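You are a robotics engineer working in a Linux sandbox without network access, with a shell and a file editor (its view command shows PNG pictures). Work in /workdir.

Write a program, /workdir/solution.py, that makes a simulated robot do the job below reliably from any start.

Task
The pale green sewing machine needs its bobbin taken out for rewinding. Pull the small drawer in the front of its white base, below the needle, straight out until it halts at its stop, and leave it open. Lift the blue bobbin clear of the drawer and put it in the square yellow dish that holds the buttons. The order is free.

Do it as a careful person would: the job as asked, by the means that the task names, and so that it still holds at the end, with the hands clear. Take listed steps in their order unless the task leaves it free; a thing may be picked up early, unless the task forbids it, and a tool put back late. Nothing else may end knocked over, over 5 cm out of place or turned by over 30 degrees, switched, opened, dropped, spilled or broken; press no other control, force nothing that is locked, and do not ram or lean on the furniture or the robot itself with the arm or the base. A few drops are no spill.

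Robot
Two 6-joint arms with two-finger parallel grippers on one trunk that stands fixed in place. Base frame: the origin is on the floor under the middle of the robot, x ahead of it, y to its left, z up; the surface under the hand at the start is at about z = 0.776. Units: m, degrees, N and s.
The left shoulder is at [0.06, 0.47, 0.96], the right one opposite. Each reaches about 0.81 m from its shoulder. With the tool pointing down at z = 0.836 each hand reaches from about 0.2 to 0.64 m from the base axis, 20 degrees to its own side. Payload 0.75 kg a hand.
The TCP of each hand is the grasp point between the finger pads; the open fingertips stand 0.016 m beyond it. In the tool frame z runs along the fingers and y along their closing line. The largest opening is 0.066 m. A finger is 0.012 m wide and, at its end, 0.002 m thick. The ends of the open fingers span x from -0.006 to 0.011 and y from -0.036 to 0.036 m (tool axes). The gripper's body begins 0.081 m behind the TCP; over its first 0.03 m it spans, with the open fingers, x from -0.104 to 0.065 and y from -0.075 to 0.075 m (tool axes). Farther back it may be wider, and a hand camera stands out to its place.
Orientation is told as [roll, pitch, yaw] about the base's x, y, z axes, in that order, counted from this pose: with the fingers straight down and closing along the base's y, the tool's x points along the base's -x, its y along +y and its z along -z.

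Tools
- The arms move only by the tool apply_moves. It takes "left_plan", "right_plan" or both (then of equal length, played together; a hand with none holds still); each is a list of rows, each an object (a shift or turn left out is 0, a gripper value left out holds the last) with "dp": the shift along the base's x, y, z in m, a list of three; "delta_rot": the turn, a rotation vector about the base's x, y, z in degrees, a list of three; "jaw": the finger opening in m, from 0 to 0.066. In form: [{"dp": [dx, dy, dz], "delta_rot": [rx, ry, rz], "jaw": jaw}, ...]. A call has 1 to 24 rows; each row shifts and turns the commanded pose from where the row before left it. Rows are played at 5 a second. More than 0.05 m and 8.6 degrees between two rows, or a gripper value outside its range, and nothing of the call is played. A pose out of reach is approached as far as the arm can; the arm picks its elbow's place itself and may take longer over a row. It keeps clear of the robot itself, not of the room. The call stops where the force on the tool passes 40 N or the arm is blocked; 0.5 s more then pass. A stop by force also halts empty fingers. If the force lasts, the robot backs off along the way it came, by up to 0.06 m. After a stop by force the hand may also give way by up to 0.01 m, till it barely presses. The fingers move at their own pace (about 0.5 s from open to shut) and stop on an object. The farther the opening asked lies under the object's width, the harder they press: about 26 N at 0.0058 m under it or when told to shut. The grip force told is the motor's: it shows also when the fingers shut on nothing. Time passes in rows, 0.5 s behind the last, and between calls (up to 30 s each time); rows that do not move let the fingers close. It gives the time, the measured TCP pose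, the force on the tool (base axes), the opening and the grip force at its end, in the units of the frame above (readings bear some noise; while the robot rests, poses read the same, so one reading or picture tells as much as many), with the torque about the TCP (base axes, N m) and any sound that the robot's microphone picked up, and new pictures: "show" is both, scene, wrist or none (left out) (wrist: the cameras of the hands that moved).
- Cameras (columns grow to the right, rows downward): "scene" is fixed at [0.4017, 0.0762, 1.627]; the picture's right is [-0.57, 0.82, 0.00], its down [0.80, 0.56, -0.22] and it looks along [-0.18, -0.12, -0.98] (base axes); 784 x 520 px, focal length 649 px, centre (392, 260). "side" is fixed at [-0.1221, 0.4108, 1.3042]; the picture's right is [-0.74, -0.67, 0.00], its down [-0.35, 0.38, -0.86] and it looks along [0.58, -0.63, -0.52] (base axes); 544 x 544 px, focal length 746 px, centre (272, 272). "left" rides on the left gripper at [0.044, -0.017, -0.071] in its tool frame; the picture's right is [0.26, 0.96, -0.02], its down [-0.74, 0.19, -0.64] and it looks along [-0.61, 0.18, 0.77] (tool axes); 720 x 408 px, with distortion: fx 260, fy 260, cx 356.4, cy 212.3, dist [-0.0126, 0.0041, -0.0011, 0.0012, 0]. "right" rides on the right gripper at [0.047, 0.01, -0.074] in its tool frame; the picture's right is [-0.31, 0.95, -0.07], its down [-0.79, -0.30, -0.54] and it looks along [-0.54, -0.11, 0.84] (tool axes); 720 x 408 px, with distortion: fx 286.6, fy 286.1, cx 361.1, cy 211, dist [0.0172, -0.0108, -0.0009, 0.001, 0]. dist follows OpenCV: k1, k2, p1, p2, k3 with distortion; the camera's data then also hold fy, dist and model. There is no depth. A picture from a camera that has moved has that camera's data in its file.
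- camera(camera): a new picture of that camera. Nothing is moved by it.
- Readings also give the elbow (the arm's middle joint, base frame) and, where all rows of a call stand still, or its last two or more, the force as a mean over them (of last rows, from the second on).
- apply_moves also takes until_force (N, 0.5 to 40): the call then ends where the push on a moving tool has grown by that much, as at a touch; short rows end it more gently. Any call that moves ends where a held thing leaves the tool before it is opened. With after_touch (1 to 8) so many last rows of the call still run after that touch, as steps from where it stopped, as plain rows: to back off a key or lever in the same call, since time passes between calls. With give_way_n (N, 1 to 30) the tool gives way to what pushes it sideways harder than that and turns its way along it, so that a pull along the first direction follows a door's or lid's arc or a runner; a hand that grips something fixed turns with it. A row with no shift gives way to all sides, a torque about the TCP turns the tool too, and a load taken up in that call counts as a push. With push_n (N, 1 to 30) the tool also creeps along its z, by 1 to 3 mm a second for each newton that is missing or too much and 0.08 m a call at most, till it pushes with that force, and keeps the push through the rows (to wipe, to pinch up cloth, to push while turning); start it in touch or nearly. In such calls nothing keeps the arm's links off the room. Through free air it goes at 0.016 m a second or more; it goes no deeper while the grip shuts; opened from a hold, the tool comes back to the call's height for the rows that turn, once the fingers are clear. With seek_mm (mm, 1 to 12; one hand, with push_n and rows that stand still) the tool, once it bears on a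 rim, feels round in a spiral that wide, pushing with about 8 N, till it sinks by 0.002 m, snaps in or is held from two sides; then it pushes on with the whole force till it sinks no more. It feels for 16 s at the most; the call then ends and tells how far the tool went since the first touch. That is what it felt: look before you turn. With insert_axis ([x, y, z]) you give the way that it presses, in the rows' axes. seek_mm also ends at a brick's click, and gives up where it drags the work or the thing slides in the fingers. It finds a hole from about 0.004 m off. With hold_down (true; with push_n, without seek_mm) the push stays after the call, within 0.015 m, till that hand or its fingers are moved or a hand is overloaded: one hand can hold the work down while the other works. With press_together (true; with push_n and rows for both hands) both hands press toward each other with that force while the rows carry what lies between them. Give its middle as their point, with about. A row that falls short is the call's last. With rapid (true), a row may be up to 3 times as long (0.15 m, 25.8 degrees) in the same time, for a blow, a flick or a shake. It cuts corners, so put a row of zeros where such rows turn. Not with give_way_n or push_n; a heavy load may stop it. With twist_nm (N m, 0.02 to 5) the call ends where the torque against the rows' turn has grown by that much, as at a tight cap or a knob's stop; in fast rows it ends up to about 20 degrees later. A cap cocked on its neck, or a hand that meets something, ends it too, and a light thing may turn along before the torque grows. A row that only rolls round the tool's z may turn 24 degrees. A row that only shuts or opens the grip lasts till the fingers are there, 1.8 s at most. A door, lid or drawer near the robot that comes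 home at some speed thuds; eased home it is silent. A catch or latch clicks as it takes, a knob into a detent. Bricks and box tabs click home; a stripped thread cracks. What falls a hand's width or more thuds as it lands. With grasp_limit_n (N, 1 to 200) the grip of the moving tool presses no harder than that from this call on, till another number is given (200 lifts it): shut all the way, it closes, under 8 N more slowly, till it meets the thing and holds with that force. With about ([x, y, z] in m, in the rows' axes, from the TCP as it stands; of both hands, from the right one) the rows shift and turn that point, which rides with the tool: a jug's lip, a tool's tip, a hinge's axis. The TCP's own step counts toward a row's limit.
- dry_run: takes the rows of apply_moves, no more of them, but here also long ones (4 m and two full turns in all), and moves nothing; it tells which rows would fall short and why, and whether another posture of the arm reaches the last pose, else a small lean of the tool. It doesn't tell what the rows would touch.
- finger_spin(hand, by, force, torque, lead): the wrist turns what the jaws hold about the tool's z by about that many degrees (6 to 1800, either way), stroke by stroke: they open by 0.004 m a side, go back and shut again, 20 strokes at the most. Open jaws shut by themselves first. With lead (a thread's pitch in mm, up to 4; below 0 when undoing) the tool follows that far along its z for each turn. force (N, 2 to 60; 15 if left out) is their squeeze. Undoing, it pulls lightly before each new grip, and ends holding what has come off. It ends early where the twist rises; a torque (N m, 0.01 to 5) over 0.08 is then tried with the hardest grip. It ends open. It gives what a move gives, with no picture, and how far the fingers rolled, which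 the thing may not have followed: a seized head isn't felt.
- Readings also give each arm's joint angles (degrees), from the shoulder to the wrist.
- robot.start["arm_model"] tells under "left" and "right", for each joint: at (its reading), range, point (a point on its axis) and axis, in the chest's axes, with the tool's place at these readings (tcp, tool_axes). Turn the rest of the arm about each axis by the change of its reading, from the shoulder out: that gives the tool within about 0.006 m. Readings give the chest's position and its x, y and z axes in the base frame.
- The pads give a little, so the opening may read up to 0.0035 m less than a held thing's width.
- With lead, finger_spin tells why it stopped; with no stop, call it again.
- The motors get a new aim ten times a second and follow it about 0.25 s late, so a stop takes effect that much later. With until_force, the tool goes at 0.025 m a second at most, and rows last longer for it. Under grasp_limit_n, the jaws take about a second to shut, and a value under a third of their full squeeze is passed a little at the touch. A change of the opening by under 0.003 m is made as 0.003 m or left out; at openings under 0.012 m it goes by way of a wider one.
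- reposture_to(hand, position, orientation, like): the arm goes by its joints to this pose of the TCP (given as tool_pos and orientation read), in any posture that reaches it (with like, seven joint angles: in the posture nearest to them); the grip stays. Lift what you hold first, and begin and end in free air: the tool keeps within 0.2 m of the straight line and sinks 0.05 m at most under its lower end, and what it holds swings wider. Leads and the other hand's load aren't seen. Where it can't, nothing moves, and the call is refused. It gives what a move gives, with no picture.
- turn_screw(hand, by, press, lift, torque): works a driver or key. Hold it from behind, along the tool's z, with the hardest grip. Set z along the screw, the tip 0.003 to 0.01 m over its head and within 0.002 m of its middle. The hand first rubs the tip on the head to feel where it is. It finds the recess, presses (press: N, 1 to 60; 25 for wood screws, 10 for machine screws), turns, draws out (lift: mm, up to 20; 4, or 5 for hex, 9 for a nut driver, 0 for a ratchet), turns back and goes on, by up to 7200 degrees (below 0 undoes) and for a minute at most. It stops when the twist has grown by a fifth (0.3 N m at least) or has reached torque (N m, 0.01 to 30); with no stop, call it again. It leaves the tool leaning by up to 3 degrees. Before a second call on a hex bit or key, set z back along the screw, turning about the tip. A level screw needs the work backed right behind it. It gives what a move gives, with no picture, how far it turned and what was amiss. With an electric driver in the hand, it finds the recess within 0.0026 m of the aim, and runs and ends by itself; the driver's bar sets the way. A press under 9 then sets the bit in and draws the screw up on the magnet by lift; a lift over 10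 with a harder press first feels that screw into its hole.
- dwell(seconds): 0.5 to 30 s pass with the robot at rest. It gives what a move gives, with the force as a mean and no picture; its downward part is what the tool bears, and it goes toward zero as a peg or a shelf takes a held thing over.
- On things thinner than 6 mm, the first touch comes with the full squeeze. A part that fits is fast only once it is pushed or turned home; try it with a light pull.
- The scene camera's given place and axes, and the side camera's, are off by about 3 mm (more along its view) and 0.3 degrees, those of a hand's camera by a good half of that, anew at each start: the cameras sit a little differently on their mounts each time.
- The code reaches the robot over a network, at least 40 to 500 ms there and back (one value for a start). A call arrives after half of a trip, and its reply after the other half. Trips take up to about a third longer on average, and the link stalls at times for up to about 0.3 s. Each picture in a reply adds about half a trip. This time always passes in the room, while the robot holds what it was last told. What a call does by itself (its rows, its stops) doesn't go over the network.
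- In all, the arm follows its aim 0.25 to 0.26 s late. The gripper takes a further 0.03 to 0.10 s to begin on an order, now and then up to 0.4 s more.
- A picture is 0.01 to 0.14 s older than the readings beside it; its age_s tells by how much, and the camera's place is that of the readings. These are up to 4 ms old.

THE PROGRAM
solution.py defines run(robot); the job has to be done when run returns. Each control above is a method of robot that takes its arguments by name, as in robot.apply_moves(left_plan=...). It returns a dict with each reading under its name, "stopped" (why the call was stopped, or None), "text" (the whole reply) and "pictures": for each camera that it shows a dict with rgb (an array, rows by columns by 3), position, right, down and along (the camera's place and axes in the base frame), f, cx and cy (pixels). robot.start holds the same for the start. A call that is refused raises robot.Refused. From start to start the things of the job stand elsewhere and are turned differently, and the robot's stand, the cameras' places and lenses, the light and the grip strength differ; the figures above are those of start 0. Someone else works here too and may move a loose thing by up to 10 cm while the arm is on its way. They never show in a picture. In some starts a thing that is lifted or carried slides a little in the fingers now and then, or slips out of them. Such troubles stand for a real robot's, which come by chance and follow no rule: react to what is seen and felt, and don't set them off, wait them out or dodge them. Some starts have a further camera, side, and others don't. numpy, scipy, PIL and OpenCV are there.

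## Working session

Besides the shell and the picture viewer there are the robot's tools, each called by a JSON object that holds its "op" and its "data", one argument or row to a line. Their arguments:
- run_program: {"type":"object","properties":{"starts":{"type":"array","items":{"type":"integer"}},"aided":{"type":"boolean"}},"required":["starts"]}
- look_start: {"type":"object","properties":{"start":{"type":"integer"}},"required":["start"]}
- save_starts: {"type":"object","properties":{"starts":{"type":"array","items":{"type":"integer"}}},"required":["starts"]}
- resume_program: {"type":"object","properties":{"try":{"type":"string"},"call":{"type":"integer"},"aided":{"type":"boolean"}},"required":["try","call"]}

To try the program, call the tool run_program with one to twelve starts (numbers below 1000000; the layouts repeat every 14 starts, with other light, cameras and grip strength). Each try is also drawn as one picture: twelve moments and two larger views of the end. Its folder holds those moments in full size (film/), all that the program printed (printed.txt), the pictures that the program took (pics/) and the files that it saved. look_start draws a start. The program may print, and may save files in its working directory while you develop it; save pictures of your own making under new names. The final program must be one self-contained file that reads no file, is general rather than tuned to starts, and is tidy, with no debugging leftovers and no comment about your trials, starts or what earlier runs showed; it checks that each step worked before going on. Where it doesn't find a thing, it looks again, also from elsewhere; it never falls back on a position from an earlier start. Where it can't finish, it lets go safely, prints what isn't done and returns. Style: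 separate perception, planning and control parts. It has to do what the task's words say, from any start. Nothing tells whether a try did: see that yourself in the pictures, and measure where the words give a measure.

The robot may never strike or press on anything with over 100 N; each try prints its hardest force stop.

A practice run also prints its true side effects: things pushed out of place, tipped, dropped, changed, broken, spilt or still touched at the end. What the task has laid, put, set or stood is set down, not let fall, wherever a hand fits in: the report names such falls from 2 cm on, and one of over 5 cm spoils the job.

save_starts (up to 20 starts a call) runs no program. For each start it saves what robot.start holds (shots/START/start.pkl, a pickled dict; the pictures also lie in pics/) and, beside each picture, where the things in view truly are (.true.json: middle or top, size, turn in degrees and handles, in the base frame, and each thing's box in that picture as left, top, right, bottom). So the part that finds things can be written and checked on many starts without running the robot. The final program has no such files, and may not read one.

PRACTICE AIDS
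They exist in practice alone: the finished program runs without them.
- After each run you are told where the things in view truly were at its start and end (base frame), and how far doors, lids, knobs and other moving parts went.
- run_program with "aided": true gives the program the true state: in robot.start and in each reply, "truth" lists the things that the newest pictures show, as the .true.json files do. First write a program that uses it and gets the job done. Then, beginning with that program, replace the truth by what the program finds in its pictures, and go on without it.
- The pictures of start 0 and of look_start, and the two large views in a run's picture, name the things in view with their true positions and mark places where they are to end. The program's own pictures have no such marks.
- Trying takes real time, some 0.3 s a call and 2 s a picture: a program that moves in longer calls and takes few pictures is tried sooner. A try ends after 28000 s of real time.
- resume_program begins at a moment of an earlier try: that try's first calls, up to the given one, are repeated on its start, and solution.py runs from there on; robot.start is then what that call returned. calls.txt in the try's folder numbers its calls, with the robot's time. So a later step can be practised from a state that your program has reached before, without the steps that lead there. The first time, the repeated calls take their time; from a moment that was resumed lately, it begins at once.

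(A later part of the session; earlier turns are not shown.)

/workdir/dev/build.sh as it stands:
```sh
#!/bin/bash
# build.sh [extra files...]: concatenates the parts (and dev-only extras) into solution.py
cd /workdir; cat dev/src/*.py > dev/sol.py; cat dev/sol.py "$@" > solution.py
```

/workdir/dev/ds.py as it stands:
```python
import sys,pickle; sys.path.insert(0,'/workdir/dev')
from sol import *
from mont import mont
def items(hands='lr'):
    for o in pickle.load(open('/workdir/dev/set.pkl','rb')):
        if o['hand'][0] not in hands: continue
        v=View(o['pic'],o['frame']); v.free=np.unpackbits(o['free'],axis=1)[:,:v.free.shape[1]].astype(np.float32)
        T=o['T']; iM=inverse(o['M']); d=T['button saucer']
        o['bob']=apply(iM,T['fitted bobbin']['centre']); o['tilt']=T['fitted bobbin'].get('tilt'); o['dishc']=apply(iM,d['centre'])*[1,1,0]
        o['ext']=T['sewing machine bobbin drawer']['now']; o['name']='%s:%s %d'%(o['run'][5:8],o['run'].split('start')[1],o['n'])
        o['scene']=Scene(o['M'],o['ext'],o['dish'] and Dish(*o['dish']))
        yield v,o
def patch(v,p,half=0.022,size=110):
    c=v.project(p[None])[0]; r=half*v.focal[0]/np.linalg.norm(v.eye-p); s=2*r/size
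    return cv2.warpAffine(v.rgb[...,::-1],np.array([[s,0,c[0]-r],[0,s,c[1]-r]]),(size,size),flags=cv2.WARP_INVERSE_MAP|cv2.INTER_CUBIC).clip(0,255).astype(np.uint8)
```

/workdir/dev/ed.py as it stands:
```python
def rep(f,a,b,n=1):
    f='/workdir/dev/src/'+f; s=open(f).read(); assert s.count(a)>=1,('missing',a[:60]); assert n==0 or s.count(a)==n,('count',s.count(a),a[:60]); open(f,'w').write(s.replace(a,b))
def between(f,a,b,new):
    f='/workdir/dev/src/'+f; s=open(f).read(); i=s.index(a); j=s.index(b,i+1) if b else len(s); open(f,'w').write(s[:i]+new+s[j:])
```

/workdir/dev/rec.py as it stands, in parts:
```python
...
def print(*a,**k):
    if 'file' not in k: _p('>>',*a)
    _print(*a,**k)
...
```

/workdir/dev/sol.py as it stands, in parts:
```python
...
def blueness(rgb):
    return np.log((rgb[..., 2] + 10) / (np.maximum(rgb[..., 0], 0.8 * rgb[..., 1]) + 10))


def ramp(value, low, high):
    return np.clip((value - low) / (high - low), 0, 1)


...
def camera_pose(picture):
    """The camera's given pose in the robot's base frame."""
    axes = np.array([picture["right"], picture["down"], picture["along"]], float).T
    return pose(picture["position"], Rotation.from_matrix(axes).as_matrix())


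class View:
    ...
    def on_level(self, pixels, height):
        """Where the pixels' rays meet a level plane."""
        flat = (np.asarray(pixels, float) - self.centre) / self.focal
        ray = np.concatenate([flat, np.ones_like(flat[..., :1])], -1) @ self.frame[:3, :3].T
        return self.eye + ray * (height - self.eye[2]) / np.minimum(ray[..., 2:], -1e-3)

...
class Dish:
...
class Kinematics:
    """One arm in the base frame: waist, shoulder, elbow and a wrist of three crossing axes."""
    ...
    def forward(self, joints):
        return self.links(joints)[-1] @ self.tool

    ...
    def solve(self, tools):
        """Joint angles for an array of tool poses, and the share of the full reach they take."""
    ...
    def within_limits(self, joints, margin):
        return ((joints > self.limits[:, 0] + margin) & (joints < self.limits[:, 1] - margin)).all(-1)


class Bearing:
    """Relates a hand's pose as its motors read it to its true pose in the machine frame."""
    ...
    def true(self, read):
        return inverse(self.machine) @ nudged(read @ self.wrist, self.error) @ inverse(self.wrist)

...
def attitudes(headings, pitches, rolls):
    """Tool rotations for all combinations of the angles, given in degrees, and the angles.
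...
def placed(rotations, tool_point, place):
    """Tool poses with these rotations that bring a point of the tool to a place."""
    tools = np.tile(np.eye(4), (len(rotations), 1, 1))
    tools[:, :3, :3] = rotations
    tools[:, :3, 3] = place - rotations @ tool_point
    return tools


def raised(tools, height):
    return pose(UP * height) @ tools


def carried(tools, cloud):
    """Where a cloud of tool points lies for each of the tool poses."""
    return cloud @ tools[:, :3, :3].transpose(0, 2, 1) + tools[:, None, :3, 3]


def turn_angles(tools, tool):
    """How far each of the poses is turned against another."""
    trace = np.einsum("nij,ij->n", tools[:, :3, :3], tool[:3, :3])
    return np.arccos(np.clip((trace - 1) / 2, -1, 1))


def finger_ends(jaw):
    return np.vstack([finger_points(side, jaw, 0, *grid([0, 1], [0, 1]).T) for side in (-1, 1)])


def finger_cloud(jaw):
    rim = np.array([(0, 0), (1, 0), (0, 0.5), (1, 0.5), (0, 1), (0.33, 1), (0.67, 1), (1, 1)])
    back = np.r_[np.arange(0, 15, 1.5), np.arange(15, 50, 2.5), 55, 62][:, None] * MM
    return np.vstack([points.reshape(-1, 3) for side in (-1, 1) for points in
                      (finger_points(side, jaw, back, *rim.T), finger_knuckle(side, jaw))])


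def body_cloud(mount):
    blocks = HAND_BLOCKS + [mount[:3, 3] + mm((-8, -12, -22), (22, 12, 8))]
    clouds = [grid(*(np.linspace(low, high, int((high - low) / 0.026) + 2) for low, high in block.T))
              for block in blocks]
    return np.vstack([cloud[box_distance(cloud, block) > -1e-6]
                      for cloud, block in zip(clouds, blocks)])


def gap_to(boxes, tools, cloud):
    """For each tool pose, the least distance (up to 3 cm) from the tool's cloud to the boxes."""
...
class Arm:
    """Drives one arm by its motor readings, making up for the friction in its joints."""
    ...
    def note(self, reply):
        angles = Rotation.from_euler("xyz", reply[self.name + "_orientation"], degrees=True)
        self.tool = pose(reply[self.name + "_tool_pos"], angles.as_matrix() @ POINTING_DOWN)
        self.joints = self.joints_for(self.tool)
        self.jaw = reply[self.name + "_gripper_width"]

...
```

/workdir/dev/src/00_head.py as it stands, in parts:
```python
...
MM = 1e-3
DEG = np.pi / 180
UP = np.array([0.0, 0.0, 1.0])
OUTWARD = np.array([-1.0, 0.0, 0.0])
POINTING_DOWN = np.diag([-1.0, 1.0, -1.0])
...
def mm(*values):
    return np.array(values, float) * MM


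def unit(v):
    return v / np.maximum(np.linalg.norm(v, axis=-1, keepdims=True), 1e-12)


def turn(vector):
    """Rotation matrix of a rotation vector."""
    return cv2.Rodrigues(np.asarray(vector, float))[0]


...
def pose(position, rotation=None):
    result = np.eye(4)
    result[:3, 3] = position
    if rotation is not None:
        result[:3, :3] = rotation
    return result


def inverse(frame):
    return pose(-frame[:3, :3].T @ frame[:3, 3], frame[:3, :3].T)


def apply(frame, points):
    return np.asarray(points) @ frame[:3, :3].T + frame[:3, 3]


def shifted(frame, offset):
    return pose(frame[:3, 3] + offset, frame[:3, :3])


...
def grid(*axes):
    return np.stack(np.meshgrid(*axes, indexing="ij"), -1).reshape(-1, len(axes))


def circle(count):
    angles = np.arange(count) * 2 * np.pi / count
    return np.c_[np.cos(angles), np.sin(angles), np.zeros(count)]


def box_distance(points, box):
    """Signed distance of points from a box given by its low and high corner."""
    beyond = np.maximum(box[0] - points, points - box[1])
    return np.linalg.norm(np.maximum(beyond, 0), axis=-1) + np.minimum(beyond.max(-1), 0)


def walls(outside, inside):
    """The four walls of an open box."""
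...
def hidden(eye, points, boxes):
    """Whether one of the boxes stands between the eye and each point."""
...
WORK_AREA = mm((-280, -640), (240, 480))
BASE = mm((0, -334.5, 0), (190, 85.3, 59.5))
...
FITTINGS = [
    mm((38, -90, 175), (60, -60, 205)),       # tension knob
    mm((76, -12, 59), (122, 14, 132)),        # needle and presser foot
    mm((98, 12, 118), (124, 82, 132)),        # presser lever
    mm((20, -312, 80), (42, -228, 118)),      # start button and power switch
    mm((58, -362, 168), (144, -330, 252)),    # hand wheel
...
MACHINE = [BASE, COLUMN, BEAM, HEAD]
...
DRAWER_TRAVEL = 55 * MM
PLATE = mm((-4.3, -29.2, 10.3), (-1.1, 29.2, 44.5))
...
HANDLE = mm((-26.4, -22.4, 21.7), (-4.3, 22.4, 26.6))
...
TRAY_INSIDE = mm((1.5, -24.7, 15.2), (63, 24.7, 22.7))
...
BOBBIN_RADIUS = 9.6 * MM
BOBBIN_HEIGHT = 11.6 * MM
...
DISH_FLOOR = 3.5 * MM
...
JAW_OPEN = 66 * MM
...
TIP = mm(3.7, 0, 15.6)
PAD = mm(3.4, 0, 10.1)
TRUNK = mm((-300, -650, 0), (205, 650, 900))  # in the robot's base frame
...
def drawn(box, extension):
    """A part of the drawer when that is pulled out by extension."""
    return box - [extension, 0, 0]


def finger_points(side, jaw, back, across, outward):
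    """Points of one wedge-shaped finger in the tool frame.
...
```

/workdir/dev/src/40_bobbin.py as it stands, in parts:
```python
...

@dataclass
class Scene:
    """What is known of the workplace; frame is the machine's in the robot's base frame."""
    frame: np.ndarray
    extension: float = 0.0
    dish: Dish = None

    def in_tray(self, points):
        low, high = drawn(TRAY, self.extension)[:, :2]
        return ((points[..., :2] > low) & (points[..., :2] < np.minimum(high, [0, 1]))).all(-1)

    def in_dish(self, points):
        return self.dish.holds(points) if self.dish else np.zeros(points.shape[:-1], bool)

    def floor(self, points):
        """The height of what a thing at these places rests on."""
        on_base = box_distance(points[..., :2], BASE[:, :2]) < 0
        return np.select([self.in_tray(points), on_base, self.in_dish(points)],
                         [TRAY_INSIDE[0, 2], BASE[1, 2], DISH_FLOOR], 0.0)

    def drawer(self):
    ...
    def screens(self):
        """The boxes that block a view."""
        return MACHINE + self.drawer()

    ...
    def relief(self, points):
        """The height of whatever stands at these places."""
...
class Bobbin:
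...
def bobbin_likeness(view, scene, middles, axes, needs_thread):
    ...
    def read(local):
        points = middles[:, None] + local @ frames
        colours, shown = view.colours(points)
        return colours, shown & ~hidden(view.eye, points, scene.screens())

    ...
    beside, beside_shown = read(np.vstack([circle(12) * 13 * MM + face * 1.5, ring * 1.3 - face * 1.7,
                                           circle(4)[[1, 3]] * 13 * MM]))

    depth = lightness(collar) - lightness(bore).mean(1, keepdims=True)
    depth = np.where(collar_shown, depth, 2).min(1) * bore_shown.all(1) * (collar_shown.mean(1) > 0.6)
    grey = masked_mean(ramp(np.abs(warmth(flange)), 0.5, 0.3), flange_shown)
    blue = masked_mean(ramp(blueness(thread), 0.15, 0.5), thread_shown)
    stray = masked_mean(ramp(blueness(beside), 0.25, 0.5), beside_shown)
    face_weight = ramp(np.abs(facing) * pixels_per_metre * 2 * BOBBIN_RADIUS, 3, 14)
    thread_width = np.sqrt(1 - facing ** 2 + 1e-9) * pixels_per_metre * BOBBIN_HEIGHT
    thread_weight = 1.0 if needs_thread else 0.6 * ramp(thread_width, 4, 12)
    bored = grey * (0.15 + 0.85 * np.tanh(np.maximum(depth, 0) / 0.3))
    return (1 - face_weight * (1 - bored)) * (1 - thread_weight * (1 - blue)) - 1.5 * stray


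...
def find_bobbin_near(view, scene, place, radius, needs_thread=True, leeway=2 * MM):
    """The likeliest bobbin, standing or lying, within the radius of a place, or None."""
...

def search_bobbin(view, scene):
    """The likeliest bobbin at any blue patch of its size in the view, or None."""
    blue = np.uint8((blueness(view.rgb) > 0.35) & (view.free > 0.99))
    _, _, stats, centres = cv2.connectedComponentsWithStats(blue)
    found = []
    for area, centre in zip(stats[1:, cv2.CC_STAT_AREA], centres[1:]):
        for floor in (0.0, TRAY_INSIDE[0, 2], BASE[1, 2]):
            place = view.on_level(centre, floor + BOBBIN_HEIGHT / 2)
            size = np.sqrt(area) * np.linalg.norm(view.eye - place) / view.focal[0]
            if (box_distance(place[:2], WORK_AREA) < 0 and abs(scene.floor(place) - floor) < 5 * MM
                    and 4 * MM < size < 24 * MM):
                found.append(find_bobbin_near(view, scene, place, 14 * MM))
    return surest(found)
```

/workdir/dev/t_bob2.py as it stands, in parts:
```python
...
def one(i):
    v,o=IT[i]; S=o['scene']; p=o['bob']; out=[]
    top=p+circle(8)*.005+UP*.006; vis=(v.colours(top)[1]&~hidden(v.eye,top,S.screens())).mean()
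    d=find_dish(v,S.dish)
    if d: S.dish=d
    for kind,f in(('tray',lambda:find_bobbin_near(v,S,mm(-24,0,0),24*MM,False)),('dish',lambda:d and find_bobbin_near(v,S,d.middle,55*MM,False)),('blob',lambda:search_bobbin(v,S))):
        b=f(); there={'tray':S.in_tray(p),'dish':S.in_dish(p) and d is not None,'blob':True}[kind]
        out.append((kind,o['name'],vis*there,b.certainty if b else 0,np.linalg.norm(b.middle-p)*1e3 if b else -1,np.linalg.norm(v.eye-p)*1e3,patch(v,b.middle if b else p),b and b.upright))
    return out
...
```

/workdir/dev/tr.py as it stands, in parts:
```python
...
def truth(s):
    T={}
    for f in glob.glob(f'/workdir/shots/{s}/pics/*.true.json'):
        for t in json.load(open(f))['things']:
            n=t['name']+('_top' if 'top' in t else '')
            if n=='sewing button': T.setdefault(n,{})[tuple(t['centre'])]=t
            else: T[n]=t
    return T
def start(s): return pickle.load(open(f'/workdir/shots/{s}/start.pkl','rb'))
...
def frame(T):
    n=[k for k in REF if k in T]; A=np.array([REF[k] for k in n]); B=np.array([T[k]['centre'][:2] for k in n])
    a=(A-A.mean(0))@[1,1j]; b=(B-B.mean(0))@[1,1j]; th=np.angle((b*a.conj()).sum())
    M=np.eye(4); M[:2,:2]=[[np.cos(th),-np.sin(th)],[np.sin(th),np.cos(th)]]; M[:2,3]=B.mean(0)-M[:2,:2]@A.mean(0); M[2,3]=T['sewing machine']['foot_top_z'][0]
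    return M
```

```bash
cd /workdir/dev && cat > tmp.py <<'EOF'
from ed import *
f='40_bobbin.py'
rep(f,'''        on_base = box_distance(points[..., :2], BASE[:, :2]) < 0
        return np.select([self.in_tray(points), on_base, self.in_dish(points)],
                         [TRAY_INSIDE[0, 2], BASE[1, 2], DISH_FLOOR], 0.0)
''','''        return np.select([self.in_tray(points), self.in_dish(points)],
                         [TRAY_INSIDE[0, 2], DISH_FLOOR], 0.0)
''')
rep(f,'''    face_weight = ramp(np.abs(facing) * pixels_per_metre * 2 * BOBBIN_RADIUS, 3, 14)
''','''    face_width = np.abs(facing) * pixels_per_metre * 2 * BOBBIN_RADIUS
    face_weight = np.where(needs_thread & ~scene.in_dish(middles), ramp(face_width, 3, 14), 1)
''')
between(f,'def search_bobbin',None,'''def suspect_bobbins(view, scene):
    """What may be the bobbin among the blue patches of its size in the view, likeliest first."""
    blue = np.uint8((blueness(view.rgb) > 0.35) & (view.free > 0.99))
    _, _, stats, centres = cv2.connectedComponentsWithStats(blue)
    places = view.on_level(centres[1:], BOBBIN_HEIGHT / 2)
    sizes = np.sqrt(stats[1:, cv2.CC_STAT_AREA]) * np.linalg.norm(view.eye - places, axis=1)
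    found = [find_bobbin_near(view, scene, place, 14 * MM)
             for place, size in zip(places, sizes / view.focal[0])
             if 4 * MM < size < 24 * MM and box_distance(place[:2], WORK_AREA) < 0]
    return sorted(filter(None, found), key=lambda bobbin: -bobbin.certainty)
''')
EOF
python tmp.py && sed -i 's/lambda:search_bobbin(v,S)/lambda:surest(suspect_bobbins(v,S))/' t_bob2.py && ./build.sh && time python t_bob2.py
```

```text
tray TP 75 [0.38 0.47 0.63 0.77 0.91] FP 1 [0.35] weak 8
  FP ['0 63']
  FN ['2 47', '11 47', '4 51', '5 38', '5 77', '6 52', '8 42', '9 34']
dish TP 13 [0.46 0.51 0.6  0.66 0.82] FP 1 [0.4] weak 3
  FP ['2 32']
  FN ['3 79', '3 82', '8 60']
blob TP 16 [0.35 0.42 0.44 0.65 0.79] FP 30 [0.85, 0.81, 0.73, 0.65, 0.59, 0.57, 0.52, 0.47, 0.47, 0.45, 0.45, 0.42] weak 66
  FP ['2 38', '10 37', '6 75', '4 146', '6 37', '0 162', '0 85', '5 66', '5 61', '12 38']
  FN ['2 32', '2 38', '2 43', '2 45', '2 47', '2 65', '2 68', '0 30', '0 35', '0 38', '0 40', '1 31', '1 36', '1 41']
real	1m44.662s
user	3m5.933s
sys	0m3.321s
```

View /workdir/dev/a.png

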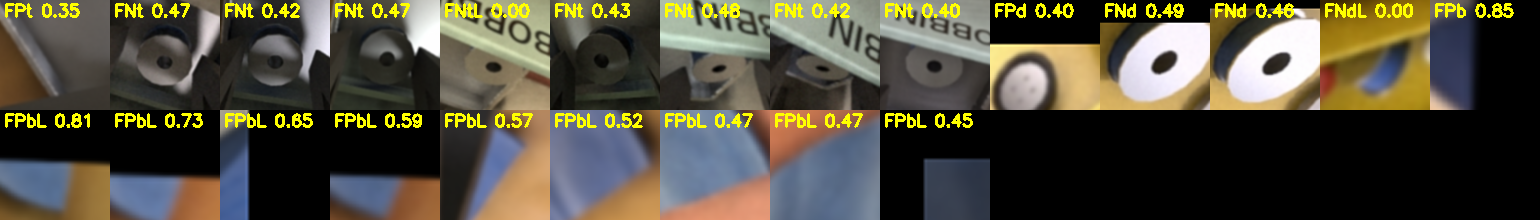

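```bash
cd /workdir/dev && cat > tmp.py <<'EOF'
from ed import *
f='40_bobbin.py'
rep(f,'''    blue = np.uint8((blueness(view.rgb) > 0.35) & (view.free > 0.99))
    _, _, stats, centres = cv2.connectedComponentsWithStats(blue)
''','''    unshown = np.pad(view.free[1:-1, 1:-1], 1) < 0.99
    _, _, stats, centres = cv2.connectedComponentsWithStats(
        np.uint8((blueness(view.rgb) > 0.35) | unshown))
''')
EOF
python tmp.py
cat > src/60_plan.py <<'EOF'


@dataclass
class Grip:
    """A tool pose at which to shut the fingers, from which opening, and on what width."""
    tool: np.ndarray
    jaw: float
    width: float
    merit: float


class Terrain:
    """The heights of things around a place, onto which fingers can be lowered."""

    CELL = 0.5 * MM
    MARGINS = mm(0.5, 2, 3.5)

    def __init__(self, scene, place):
        steps = np.arange(-200, 201) * self.CELL
        self.corner = place[:2] + steps[0]
        places = place + grid(steps, steps, [0])
        heights = np.maximum(scene.relief(places), scene.floor(places) + 0.7 * MM)
        heights = np.float32(heights.reshape(len(steps), -1))
        self.layers = [cv2.dilate(heights, np.ones((size, size)))
                       for size in 2 * np.int32(np.round(self.MARGINS / self.CELL)) + 1]

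    def rests(self, tools, cloud):
        """For each of the margins, the poses lowered until the cloud of tool points bears on it."""
        points = carried(tools, cloud)
        cells = np.int32(np.round((points[..., :2] - self.corner) / self.CELL))
        cells = tuple(np.moveaxis(np.clip(cells, 0, len(self.layers[0]) - 1), -1, 0))
        rests = np.array([tools] * len(self.layers))
        rests[..., 2, 3] -= [(points[..., 2] - layer[cells]).min(1) for layer in self.layers]
        return rests


def bite(tools, bobbin, width):
    """Over what length the worse placed finger would bear on the bobbin at each pose."""
    by_its_rims = width > BOBBIN_HEIGHT
    line = np.outer(np.linspace(-0.48, 0.48, 24) * BOBBIN_HEIGHT, bobbin.axis if by_its_rims else UP)
    lengths = []
    for side in (-1, 1):
        touch = bobbin.middle + side * width / 2 * unit(tools[:, :3, 1] * [1, 1, 0])
        x, _, z = np.moveaxis(((touch - tools[:, :3, 3])[:, None] + line) @ tools[:, :3, :3], -1, 0)
        far, near = (finger_points(side, width, TIP[2] - z, edge, 0)[..., 0] for edge in (0, 1))
        covered = ramp(TIP[2] - z, 0, 0.3 * MM) * ramp(np.minimum(x - far, near - x), 0, 3 * MM)
        lengths.append(covered.mean(1) * BOBBIN_HEIGHT)
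    return np.min(lengths, 0)


def shutting_cloud(jaw, width):
    """The open fingers, and the way that their ends take as they shut."""
    return np.vstack([finger_cloud(jaw)] + [finger_ends(w) for w in np.linspace(width, jaw, 5)])


class Planner:
    """Chooses poses and ways for one hand that it can reach without touching anything.

    Merits are counted like millimetres of clearance.
    """

    def __init__(self, kinematics, bearing, mount, scene):
        self.kinematics, self.bearing, self.mount, self.scene = kinematics, bearing, mount, scene
        self.body = body_cloud(mount)

    def strain(self, tools):
        """Zero for poses that the arm takes with ease, infinite for those it can't take."""
        joints, stretch = self.kinematics.solve(self.bearing.read(tools))
        able = (stretch < 0.98) & self.kinematics.within_limits(joints, 8 * DEG)
        cost = 5 * ramp(stretch, 0.9, 0.98) ** 2 + 5 * ramp(joints[:, 4], 30 * DEG, 12 * DEG)
        return np.where(able & (joints[:, 4] > 12 * DEG), cost, np.inf)

    def gap(self, tools, cloud, handle=True):
        """The clearance between a cloud of tool points and what stands on the table."""
        drawer = self.scene.drawer() + [drawn(HANDLE, self.scene.extension)] * handle
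        gap = gap_to(MACHINE + FITTINGS + drawer, tools, cloud)
        dish = self.scene.dish
        if dish:
            gap = np.minimum(gap, gap_to(dish.walls(), inverse(dish.frame) @ tools, cloud))
        return gap

    def body_gap(self, tools):
        """The clearance of the hand behind its fingers, also from the table and the trunk."""
        return np.min([self.gap(tools, self.body),
                       (carried(tools, self.body)[..., 2].min(1) + 5 * MM) / 4,
                       gap_to([TRUNK], self.bearing.read(tools), self.body) - 10 * MM], 0)

    def unseen(self, eyes, points):
        """For each eye, the share of the points that the machine hides from it."""
        return hidden(eyes[:, None], points, self.scene.screens()).mean(1)

    def shortlist(self, tools, merit, offsets):
        """The best of the poses, with their merits, that the arm also takes at these offsets."""
        merit = merit - np.max([self.strain(pose(offset) @ tools) for offset in offsets], 0)
        order = np.argsort(-merit)[:np.clip(np.isfinite(merit).sum(), 1, 1200)]
        return tools[order], merit[order]

    def choose(self, tools, merit, offsets):
        """The best pose at whose offsets the hand has room, or None, and its merit."""
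        room = np.min([self.body_gap(pose(offset) @ tools) for offset in offsets], 0)
        merit = np.where(room > 5 * MM, merit - 6 * ramp(room, 15 * MM, 5 * MM), -np.inf)
        return (tools[merit.argmax()] if np.isfinite(merit.max()) else None), merit.max()

    def handle_grip(self, by_its_bar):
        """A grip across the handle's two legs, or a firmer one with a finger behind its bar."""
        handle = drawn(HANDLE, self.scene.extension)
        if by_its_bar:
            width, jaw = 5 * MM, 17 * MM
            rotations, (_, pitch, roll) = attitudes([-90, 90], range(-50, 51, 5), range(-24, 25, 3))
            tools = placed(rotations, PAD, [handle[0, 0] + width / 2, 0, 23 * MM])
            merit = -0.03 * np.abs(pitch) - 0.1 * np.abs(roll)
        else:
            width, jaw = 2 * handle[1, 1], 62 * MM
            rotations, (_, pitch, roll) = attitudes([0], range(20, 56, 5), range(-15, 16, 3))
            tools = placed(rotations, TIP - mm(5, 0, 0), [handle[1, 0] - 6 * MM, 0, 20 * MM])
            merit = -0.1 * np.abs(pitch - 30) - 0.4 * np.abs(roll)
        offsets = [UP * 0, UP * 20 * MM, OUTWARD * (DRAWER_TRAVEL - self.scene.extension + 15 * MM)]
        tools, merit = self.shortlist(tools, merit, offsets)
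        merit += np.minimum(self.gap(tools, finger_cloud(jaw), handle=False) / MM - 5, 0)
        tool, merit = self.choose(tools, merit, offsets)
        return Grip(tool, jaw, width, merit)

    def bobbin_grip(self, bobbin, tool):
        """The grip that gets most of the bobbin between the fingers, with least turn from tool."""
        if bobbin.upright:
            ways = [(np.arange(-180, 180, 7.5), 2 * BOBBIN_RADIUS)]
        else:
            along = np.degrees(np.arctan2(bobbin.axis[1], bobbin.axis[0]))
            headings = grid([along, along + 180], [-10, 0, 10]).sum(1)
            ways = [(headings, 2 * BOBBIN_RADIUS), (headings + 90, BOBBIN_HEIGHT)]
        terrain = Terrain(self.scene, bobbin.middle)
        return max((self.grip_at(bobbin, tool, terrain, PAD + [aside, 0, 0], *way)
                    for way in ways for aside in mm(0, -2, 2, -4.5, 4.5)), key=lambda grip: grip.merit)

    def grip_at(self, bobbin, tool, terrain, pad, headings, width):
        """The best grip that has this point of the fingers over the bobbin's middle."""
        rotations, (_, pitch, roll) = attitudes(headings, range(-45, 46, 5), range(-12, 13, 4))
        tools = placed(rotations, pad, bobbin.middle)
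        eyes = (raised(tools, 25 * MM) @ self.mount)[:, :3, 3]
        blind = self.unseen(eyes, bobbin.middle + circle(4) * 6 * MM + UP * 5 * MM)
        merit = -((pitch / 30) ** 2 + (roll / 8) ** 2 + ((pad - PAD)[0] / (2.2 * MM)) ** 2
                  + 6 * blind + 0.5 * turn_angles(tools, tool) + self.dish_strain(rotations))
        offsets = [UP * 0, UP * 50 * MM]
        tools, merit = self.shortlist(tools, merit, offsets)
        jaw = width + 7 * MM
        rests = terrain.rests(tools, shutting_cloud(jaw, width))
        bites = np.array([bite(rest, bobbin, width) for rest in rests]) / MM
        merit += np.interp(bites, [0, 2.5, 4, 7, 11], [-24, -12, -9, -2, 0]).mean(0)
        tool, merit = self.choose(rests[0], np.where(bites[0] > 0.5, merit, -np.inf), offsets)
        while tool is not None and jaw < width + 18 * MM:
            wider = terrain.rests(tool[None], shutting_cloud(jaw + 2 * MM, width))[-1, 0]
            if wider[2, 3] > tool[2, 3] + 0.5 * MM:
                break
            jaw += 2 * MM
        return Grip(tool, jaw, width, merit)

    def seat(self, grip, bobbin):
        """The shift that takes the bobbin to where in the tray the fingers have most room."""
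        middle = (drawn(PLATE, self.scene.extension)[1, 0] + BASE[0, 0]) / 2
        spots = grid(middle + np.arange(-10, 11, 2) * MM, [0], [self.scene.floor(bobbin.middle)])
        tools = placed(np.array([grip.tool[:3, :3]] * len(spots)), PAD, spots + UP * 10 * MM)
        plate = drawn(PLATE, self.scene.extension)
        room = gap_to([plate, BASE], tools, finger_cloud(grip.width + 7 * MM))
        return (spots[room.argmax()] - bobbin.middle) * [1, 1, 0]

    def dish_strain(self, rotations):
        """A cost for grips whose lean would not do for reaching the dish."""
        if not self.scene.dish:
            return 0.0
        lean = np.arccos(np.clip(-rotations[:, 2, 2], -1, 1)) + 16 * DEG
        kinematics = self.kinematics
        arm = apply(self.scene.frame, self.scene.dish.middle + UP * 50 * MM) - kinematics.shoulder
        hand = np.linalg.norm(PAD - kinematics.wrist_in_tool)
        reach = np.hypot(np.hypot(*arm[:2]) - hand * np.sin(lean), arm[2] + hand * np.cos(lean))
        return np.maximum(reach / (kinematics.upper + kinematics.lower) - 0.9, 0) * 100

    def release_pose(self, tool, held, place):
        """The pose that sets the held bobbin (given in the tool frame) on a place, or None."""
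        spin, lean_x, lean_y = grid(np.arange(-180, 180, 10), *[np.arange(-24, 25, 6)] * 2).T
        turns = Rotation.from_euler("zxy", np.c_[spin, lean_x, lean_y], degrees=True).as_matrix()
        rotations = turns @ tool[:3, :3]
        upright = np.minimum(np.abs(rotations @ held.axis)[:, 2], 1)
        depth = upright * BOBBIN_HEIGHT / 2 + np.sqrt(1 - upright ** 2) * BOBBIN_RADIUS
        tools = placed(rotations, held.middle, place + np.outer(depth, UP))
        askew = np.minimum(np.arccos(upright), np.arcsin(upright)) / DEG
        merit = -np.abs(spin) / 40 - askew / 3 - np.hypot(lean_x, lean_y) / 20
        merit[carried(tools, finger_ends(20 * MM))[..., 2].min(1) < place[2] - 3 * MM] = -np.inf
        offsets = [UP * 0, UP * 45 * MM]
        tools, merit = self.shortlist(tools, merit, offsets)
        room = self.gap(tools, finger_cloud(30 * MM)) / MM
        return self.choose(tools, merit + np.where(room > 0, np.minimum(room - 8, 0), -np.inf),
                           offsets)[0]

    def stopovers(self):
        """Free places on the table between dish and drawer, the nearest to the dish first."""
        places = np.linspace([-60 * MM, self.scene.dish.middle[1], 0], [-60 * MM, 0, 0], 16)
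        around = places[:, None] + grid(*[np.arange(-26, 27, 2) * MM] * 2, [0])
        return places[self.scene.relief(around).max(1) == 0]

    def viewpoint(self, tool, sighting, earlier=()):
        """A pose from which the camera has that sighting, away from earlier eyes; or None."""
        rotations, _ = attitudes(range(-180, 180, 15), range(-50, 51, 10), range(-30, 31, 15))
        sight = unit(TIP - mm(8, 0, 0) - self.mount[:3, 3])
        tools = placed(rotations, self.mount[:3, 3] + sighting.distance * sight,
                       sighting.points.mean(0))
        eyes = (tools @ self.mount)[:, :3, 3]
        slant = np.arccos(np.clip(-(rotations @ sight)[:, 2], -1, 1))
        merit = (-np.abs(slant - sighting.slant) / (8 * DEG) - 2 * turn_angles(tools, tool)
                 - 20 * self.unseen(eyes, sighting.points))
        for eye in earlier:
            merit -= 8 * ramp(np.linalg.norm(eyes - eye, axis=1), 0.5 * sighting.distance, 0)
        merit[carried(tools, finger_ends(JAW_OPEN))[..., 2].min(1) < 55 * MM] = -np.inf
        tools, merit = self.shortlist(tools, merit, [UP * 0])
        merit[self.gap(tools, finger_cloud(JAW_OPEN)) < 14 * MM] = -np.inf
        return self.choose(tools, merit, [UP * 0])[0]

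    def line(self, start, goal, shares):
        """Poses along a straight line, turning as the joints would."""
        first, last = self.kinematics.solve(self.bearing.read(np.array([start, goal])))[0]
        tools = np.array([self.bearing.true(self.kinematics.forward(first + share * (last - first)))
                          for share in shares])
        return placed(tools[:, :3, :3], PAD,
                      np.outer(1 - shares, apply(start, PAD)) + np.outer(shares, apply(goal, PAD)))

    def route(self, start, goal, cloud, climb_cost):
        """The corners of a short and roomy way between two poses in free air, or None."""
        def room(tools):
            return np.minimum(self.gap(tools, cloud), self.body_gap(tools))

        def lengths(tools):
            return np.linalg.norm(np.diff(carried(np.array(tools), PAD[None])[:, 0], axis=0), axis=1)

        def tightness(corners):
            tools = np.vstack([self.line(a, b, np.linspace(0, 1, 25))
                               for a, b in zip(corners, corners[1:])])
            joints, stretch = self.kinematics.solve(self.bearing.read(tools))
            if (stretch.max() > 0.99 or not self.kinematics.within_limits(joints, 3 * DEG).all()
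                    or np.abs(np.diff(joints, axis=0)).max() > 25 * DEG):
                return np.inf
            gaps = room(tools)
            if gaps.min() < min(gaps[0] - MM, gaps[-1] - MM, 9 * MM):
                return np.inf
            return 4 * lengths(tools) @ ramp(gaps[1:], 14 * MM, 2 * MM) ** 2

        halfway = self.line(start, goal, np.array([0.5]))[0]
        ways = [(0.0, [start, goal])]
        for detour in grid(mm(0, 15, -15, -40, -90), mm(0, -60, 60), mm(0, 12, 30, 70, 130)):
            for vias in ([halfway], [goal], [start], [start, goal]):
                corners = [start] + [shifted(via, detour) for via in vias] + [goal]
                ways.append((lengths(corners).sum() + climb_cost * detour[2], corners))
        best, least = None, np.inf
        for cost, corners in sorted(ways, key=lambda way: way[0]):
            if cost > least - 5 * MM:
                break
            cost = max(cost, lengths(corners).sum()) + tightness(corners)
            if cost < least:
                best, least = corners[1:], cost
        return best
EOF
cat > tmp.py <<'EOF'
from ed import *
rep('60_plan.py','''class Terrain:''','''@dataclass
class Sighting:
    """Points for a hand camera to look at, from about this far and this slant off the vertical."""
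    points: np.ndarray
    distance: float
    slant: float


class Terrain:''')
EOF
python tmp.py; ./build.sh
cat > t_plan.py <<'EOF'
import sys,time; sys.path.insert(0,'/workdir/dev')
from tr import *; from sol import *
from multiprocessing import Pool
cv2.setNumThreads(1)
np.set_printoptions(suppress=True,precision=1,linewidth=200)
B={0:(26,12),1:(35,-10),2:(24,-2),3:(36,9),4:(17,5),5:(26,14),6:(31,12),7:(31,-11),8:(40,8),9:(20,-1),10:(32,-8),11:(19,7),12:(36,1),13:(43,-3)}
def ang(T):
    if T is None: return None
    a=Rotation.from_matrix(T[:3,:3]@POINTING_DOWN).as_euler('ZXY',degrees=True); return '%4.0f%4.0f%4.0f'%(a[0],-a[2],a[1])
def desc(P,G,b):
    r=Terrain(P.scene,b.middle).rests(G.tool[None],shutting_cloud(G.jaw,G.width))
    return '%s %5.1f jaw %.0f off %.1f bites %s'%(ang(G.tool),G.merit,G.jaw/MM,np.linalg.norm((apply(G.tool,PAD)-b.middle)[:2])/MM,np.array([bite(x,b,G.width)[0] for x in r])/MM)
def one(s):
    T=truth(s); d=start(s); M=frame(T); S=T['button saucer']; c=apply(inverse(M),S['centre'])*[1,1,0]; out=[]
    for h in('left','right'):
        sc=Scene(M,0,Dish(pose(c,M[:3,:3].T@turn(UP*S['yaw']*DEG)),S['size'][0]))
        K=Kinematics(d,h); A=Arm.__new__(Arm); A.name=h; A.kinematics=K; A.note(d)
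        P=Planner(K,Bearing(K,M),inverse(A.tool)@camera_pose(d['pictures'][h]),sc); t=time.time()
        g=P.handle_grip(False); g2=P.handle_grip(True); sc.extension=.055
        b=Bobbin(mm(B[s][0]-55,B[s][1],21),UP); G=P.bobbin_grip(b,pose([0,0,0],POINTING_DOWN)); o='%2d %s H %.1f %.1f '%(s,h[0],g.merit,g2.merit)
        if G.tool is None: continue
        o+='%.1fs '%(time.time()-t)+desc(P,G,b)
        if bite(G.tool[None],b,G.width)[0]<.006:
            sh=P.seat(G,b); b=Bobbin(b.middle+sh,UP); G=P.bobbin_grip(b,G.tool); o+='\n        seat %s -> '%(b.middle[:2]/MM)+desc(P,G,b)
        held=Bobbin(apply(inverse(G.tool),b.middle),G.tool[2,:3]); R=P.release_pose(G.tool,held,c+UP*DISH_FLOOR)
        o+=' | R %s'%ang(R); t=time.time()
        if R is not None:
            r=P.route(raised(G.tool,.025),raised(R,.036),np.vstack([finger_cloud(.02),held.middle+grid(*[mm(-7,7)]*3)]),6); o+=' route %s %.1fs'%(r and [(apply(x,PAD)/MM).round().tolist() for x in r],time.time()-t)
        out.append(o)
    return '\n'.join(out)
print('\n'.join(Pool(2).map(one,range(14))))
EOF
time OMP_NUM_THREADS=1 python t_plan.py
```

```text
 0 l H -0.0 -1.8 3.3s   -0  25   0 -12.2 jaw 38 off 0.0 bites [2.9 2.9 2.9]
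        seat [-18.   0.] ->   -0  30   0  -1.8 jaw 30 off 0.0 bites [9.5 9.5 9.5] | R  -40  30   0 route [[-83.0, -180.0, 48.0]] 0.0s
 0 r H -9.6 -5.7 2.0s   15  30  12 -16.6 jaw 26 off 0.0 bites [3.5 3.2 3. ]
        seat [-18.   0.] ->   23  35   4  -5.9 jaw 26 off 0.0 bites [7.7 7.7 6.8] | R    3  35   4 route [[-83.0, -180.0, 49.0]] 0.4s
 1 l H -inf -9.7 1.0s  -30  40 -12 -56.2 jaw 26 off 0.0 bites [4.3 3.7 3.2]
        seat [-18.   0.] ->  -22  40  -8 -51.6 jaw 26 off 0.0 bites [5.9 5.6 3.9] | R None
 1 r H -0.4 -1.8 2.9s  -30  30   0  -9.4 jaw 26 off 0.0 bites [6.  4.3 2.7] | R  -30  30   0 route [[-51.0, -105.0, 51.0], [-81.0, -320.0, 51.0]] 0.3s
 2 l H -0.2 -2.1 3.5s -165  -0   0  -1.6 jaw 26 off 0.0 bites [10.7 10.7 10.7] | R -135  -0   0 route [[-31.0, -62.0, 46.0], [-103.0, -92.0, 46.0]] 0.4s
 3 l H -5.8 -2.1 3.4s  -30  30   0 -11.3 jaw 26 off 0.0 bites [5.1 2.7 2.7]
        seat [-18.   0.] ->  180 -10   0  -1.9 jaw 32 off 0.0 bites [10.1 10.1 10.1] | R -170 -10   0 route [[-84.0, -109.0, 77.0], [-70.0, -99.0, 46.0]] 2.9s
 4 l H -0.2 -1.8 2.7s  180 -10   0  -5.5 jaw 26 off 2.0 bites [9.9 8.6 5.8] | R  100 -17  -5 route [[-36.0, 5.0, 77.0], [-102.0, -122.0, 48.0]] 2.6s
 4 r H -1.3 -2.2 2.9s -172  -5  -8  -8.9 jaw 26 off 2.0 bites [6.9 6.9 5. ] | R -113  -5  -8 route [[-51.0, -55.0, 119.0], [-117.0, -178.0, 118.0], [-102.0, -118.0, 48.0]] 4.8s
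 5 l H -0.6 -1.8 3.2s   -0  30   0 -17.6 jaw 38 off 0.0 bites [2.7 2.7 2.7]
        seat [-20.   0.] ->   -0  35   0  -6.7 jaw 30 off 0.0 bites [9.4 9.4 9.4] | R None
 5 r H -7.5 -4.5 2.2s   15  30  12 -15.6 jaw 38 off 0.0 bites [3.4 3.  3. ]
        seat [-18.   0.] ->   22  30   0  -5.0 jaw 26 off 0.0 bites [9.5 9.5 7.6] | R    3  30   0 route [[-82.0, -202.0, 48.0], [-82.0, -262.0, 48.0]] 0.5s
 6 l H -6.0 -5.1 2.3s  -15  30   0 -29.1 jaw 38 off 0.0 bites [2.7 2.7 2.7]
        seat [-18.   0.] ->  -15  35  -4 -18.4 jaw 26 off 0.0 bites [7.7 7.7 7.7] | R None
 6 r H -9.3 -6.7 1.4s   22  35   8 -16.1 jaw 26 off 0.0 bites [3.2 3.  2.5]
        seat [-18.   0.] ->   23  35   4  -6.3 jaw 26 off 0.0 bites [7.7 7.7 6.8] | R  -18  35   4 route [[-103.0, -221.0, 49.0]] 0.3s
 7 l H -0.4 -1.8 3.0s   -7  35  -4 -18.5 jaw 38 off 0.0 bites [3.  2.8 2.8]
        seat [-20.   0.] ->   -0  35   0  -8.4 jaw 30 off 0.0 bites [9.4 9.4 9.4] | R None
 7 r H -9.7 -6.5 2.0s   22  30   0 -16.8 jaw 26 off 0.0 bites [2.7 2.7 1.9]
        seat [-18.   0.] ->   23  35   4  -6.8 jaw 26 off 0.0 bites [7.7 7.7 6.8] | R  -18  35   4 route [[-85.0, -251.0, 49.0]] 0.4s
 8 l H -0.4 -1.8 3.1s   22  35   0  -9.8 jaw 26 off 1.6 bites [8.2 5.8 3.9] | R  -68  43   3 route [[-61.0, -103.0, 49.0], [-75.0, -214.0, 49.0]] 0.6s
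 8 r H -11.6 -7.1 1.3s   22  40   4 -14.3 jaw 26 off 1.5 bites [5.7 5.7 2.7]
        seat [-32.   0.] ->   15  30  12 -20.3 jaw 26 off 1.7 bites [3.7 2.4 1.4] | R  -25  30  12 route [[-45.0, 0.0, 81.0], [-73.0, -217.0, 51.0]] 2.7s
 9 l H -0.7 -1.8 2.7s   -0  20   0  -4.0 jaw 26 off 0.0 bites [9.7 9.2 7.2] | R  -60  25  -3 route [[-50.0, -1.0, 78.0], [-102.0, -185.0, 48.0]] 2.6s
 9 r H -8.2 -5.7 2.1s    7  25   8 -16.3 jaw 26 off 1.8 bites [5.7 4.5 2.4]
        seat [-18.   0.] ->   23  35   4  -5.8 jaw 26 off 0.0 bites [7.7 7.7 6.8] | R   -7  35   4 route [[-45.0, -93.0, 49.0], [-102.0, -185.0, 49.0]] 0.5s
10 l H -1.2 -2.9 2.9s  -22  30  -4 -22.2 jaw 26 off 0.0 bites [7.8 4.7 3.2] | R None
10 r H -4.1 -4.2 2.6s   22  30   0 -11.5 jaw 26 off 0.0 bites [5.1 2.7 2.7]
        seat [-18.   0.] ->   15  30   0  -3.6 jaw 28 off 0.0 bites [9.5 9.5 9.5] | R  -15  30   0 route [[-73.0, -180.0, 48.0], [-98.0, -239.0, 48.0]] 0.3s
11 l H -0.8 -1.8 2.8s  180  -5   0  -7.4 jaw 26 off 0.0 bites [9.4 5.  3.6] | R  140  -9   5 route [[-36.0, -53.0, 48.0], [-102.0, -161.0, 48.0]] 0.3s
11 r H -11.3 -6.4 1.8s   15  25  12 -26.6 jaw 26 off 1.8 bites [3.9 1.9 0.4]
        seat [-22.1   0. ] ->   22  30   4  -7.7 jaw 26 off 0.0 bites [7.8 7.1 7.1] | R   12  30   4 route [[-47.0, -80.0, 49.0], [-102.0, -161.0, 49.0]] 0.3s
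12 l H -10.9 -6.4 1.8s  -15  35  -4 -17.7 jaw 26 off 0.0 bites [7.7 7.7 6.9] | R None
12 r H -0.2 -1.8 3.1s   -0  30   0  -2.1 jaw 28 off 0.0 bites [9.5 9.5 9.5] | R  -10  30   0 route [[-41.0, -71.0, 48.0], [-93.0, -142.0, 48.0]] 0.2s
13 l H -5.1 -4.1 2.7s   -8  40   0 -15.9 jaw 28 off 1.5 bites [7.5 7.5 7.5] | R None
13 r H 0.0 -1.8 3.0s  180 -20   0  -2.8 jaw 26 off 0.0 bites [9.8 9.8 9.2] | R  170 -20   0 route [[-95.0, -170.0, 47.0]] 0.4s
real	1m14.150s
user	2m8.768s
sys	0m1.915s
```

```bash
cd /workdir/dev && cat > tmp.py <<'EOF'
from ed import *
between('60_plan.py','    def seat(','    def dish_strain','''    def seat(self, grip, bobbin):
        """The shift that takes the bobbin to where in the tray the fingers can get deepest."""
        places = grid(np.arange(-42, -15) * MM, [0], bobbin.middle[2:])
        tools = placed(np.array([grip.tool[:3, :3]] * len(places)), PAD, places)
        rests = Terrain(self.scene, bobbin.middle).rests(tools, finger_cloud(grip.width + 7 * MM))
        heights = rests[..., 2, 3].mean(0)
        return places[heights < heights.min() + 0.3 * MM].mean(0) - bobbin.middle

''')
EOF
python tmp.py; ./build.sh; cat > tmp.py <<'EOF'
import sys; sys.argv=['x']
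src=open('t_plan.py').read().split('def one')[0]; exec(src)
for s,h,pos in((3,'left',(-27,0)),(4,'left',(-38,5)),(9,'left',(-35,-1))):
    T=truth(s); d=start(s); M=frame(T); S=T['button saucer']; c=apply(inverse(M),S['centre'])*[1,1,0]
    sc=Scene(M,.055,Dish(pose(c,M[:3,:3].T@turn(UP*S['yaw']*DEG)),S['size'][0]))
    K=Kinematics(d,h); A=Arm.__new__(Arm); A.name=h; A.kinematics=K; A.note(d)
    P=Planner(K,Bearing(K,M),inverse(A.tool)@camera_pose(d['pictures'][h]),sc)
    b=Bobbin(mm(*pos,21),UP); G=P.bobbin_grip(b,pose([0,0,0],POINTING_DOWN))
    held=Bobbin(apply(inverse(G.tool),b.middle),G.tool[2,:3]); R=P.release_pose(G.tool,held,c+UP*DISH_FLOOR)
    a,z=raised(G.tool,.025),raised(R,.036); cl=np.vstack([finger_cloud(.02),held.middle+grid(*[mm(-7,7)]*3)]); print(s,ang(a),ang(z))
    for cs in([a,z],[a,shifted(a,mm(0,-60,0)),z]):
        t=np.vstack([P.line(p,q,np.linspace(0,1,12)) for p,q in zip(cs,cs[1:])]); print(' f',P.gap(t,cl)/MM,'\n b',P.body_gap(t)/MM,'\n s',P.strain(t))
EOF
python tmp.py
```

```text
3  172  -0   0  162  -0   0
 f [15.  16.1 12.5  9.7  7.8  6.2  9.1 16.9 23.1 28.3 30.  30. ] 
 b [15.2 18.9 20.  20.  20.  20.  20.  20.  20.  20.  20.  20. ] 
 s [0. 0. 0. 0. 0. 0. 0. 0. 0. 0. 0. 0.]
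 f [15.  15.  15.  15.  15.  15.  15.  15.  15.  15.  15.  15.  15.  18.5 19.8 21.3 23.4 25.9 28.7 30.  30.  30.  30.  30. ] 
 b [15.2 15.2 15.2 15.2 15.2 15.2 15.2 15.2 15.2 15.2 15.2 15.9 15.9 20.  20.  20.  20.  20.  20.  20.  20.  20.  20.  20. ] 
 s [ 0.  0.  0.  0.  0.  0.  0.  0.  0. inf inf inf inf inf inf inf inf  0.  0.  0.  0.  0.  0.  0.]
4  180 -10   0  100 -17  -5
 f [12.3  2.  -1.5 -1.   6.8  9.6 19.3 18.9 20.5 28.8 30.  30. ] 
 b [20.  20.  20.  20.  20.  20.  13.7 18.5 20.  20.  20.  20. ] 
 s [0.3 0.4 0.5 0.7 0.9 1.1 1.3 1.4 1.5 1.6 1.7 2. ]
 f [12.3 12.3 12.3 12.3 12.3 12.3 12.3 12.3 12.5 12.6 13.1 15.2 15.2 18.6 19.6 18.8 18.2 19.3 19.8 22.1 26.1 30.  30.  30. ] 
 b [20.  20.  20.  20.  20.  20.  20.  20.  20.  20.  20.  20.  20.  20.  20.  20.  20.  20.  19.6 16.6 20.  20.  20.  20. ] 
 s [0.3 0.5 0.8 1.2 1.6 2.1 2.7 3.4 4.2 inf inf inf inf inf inf inf inf inf 4.7 4.  3.4 2.8 2.3 2. ]
9   -0  20   0  -60  25  -3
 f [13.4  7.5  4.9  6.  19.9 30.  28.9 18.9 16.9 19.6 30.  30. ] 
 b [13.8  9.   7.9 10.1 11.  17.6 20.  20.  20.  20.  20.  20. ] 
 s [0.  0.  0.  0.  0.  0.  0.  0.1 0.4 0.9 1.7 2.8]
 f [13.4 13.4 13.4 13.4 13.4 13.4 13.4 13.5 13.5 13.9 15.9 19.  19.  25.5 30.  30.  28.1 20.7 17.6 16.8 18.5 26.1 30.  30. ] 
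 b [13.8 13.9 14.  14.  10.2  4.9  1.3  1.3  1.3  1.3  1.4  1.4  1.4  2.4  3.5  5.6 20.  20.  20.  20.  20.  20.  20.  20. ] 
 s [0.  0.  0.  0.  0.  0.  0.  0.  0.  0.  0.1 0.3 0.3 0.4 0.5 0.7 0.8 1.  1.2 1.5 1.7 2.  2.4 2.8]
```

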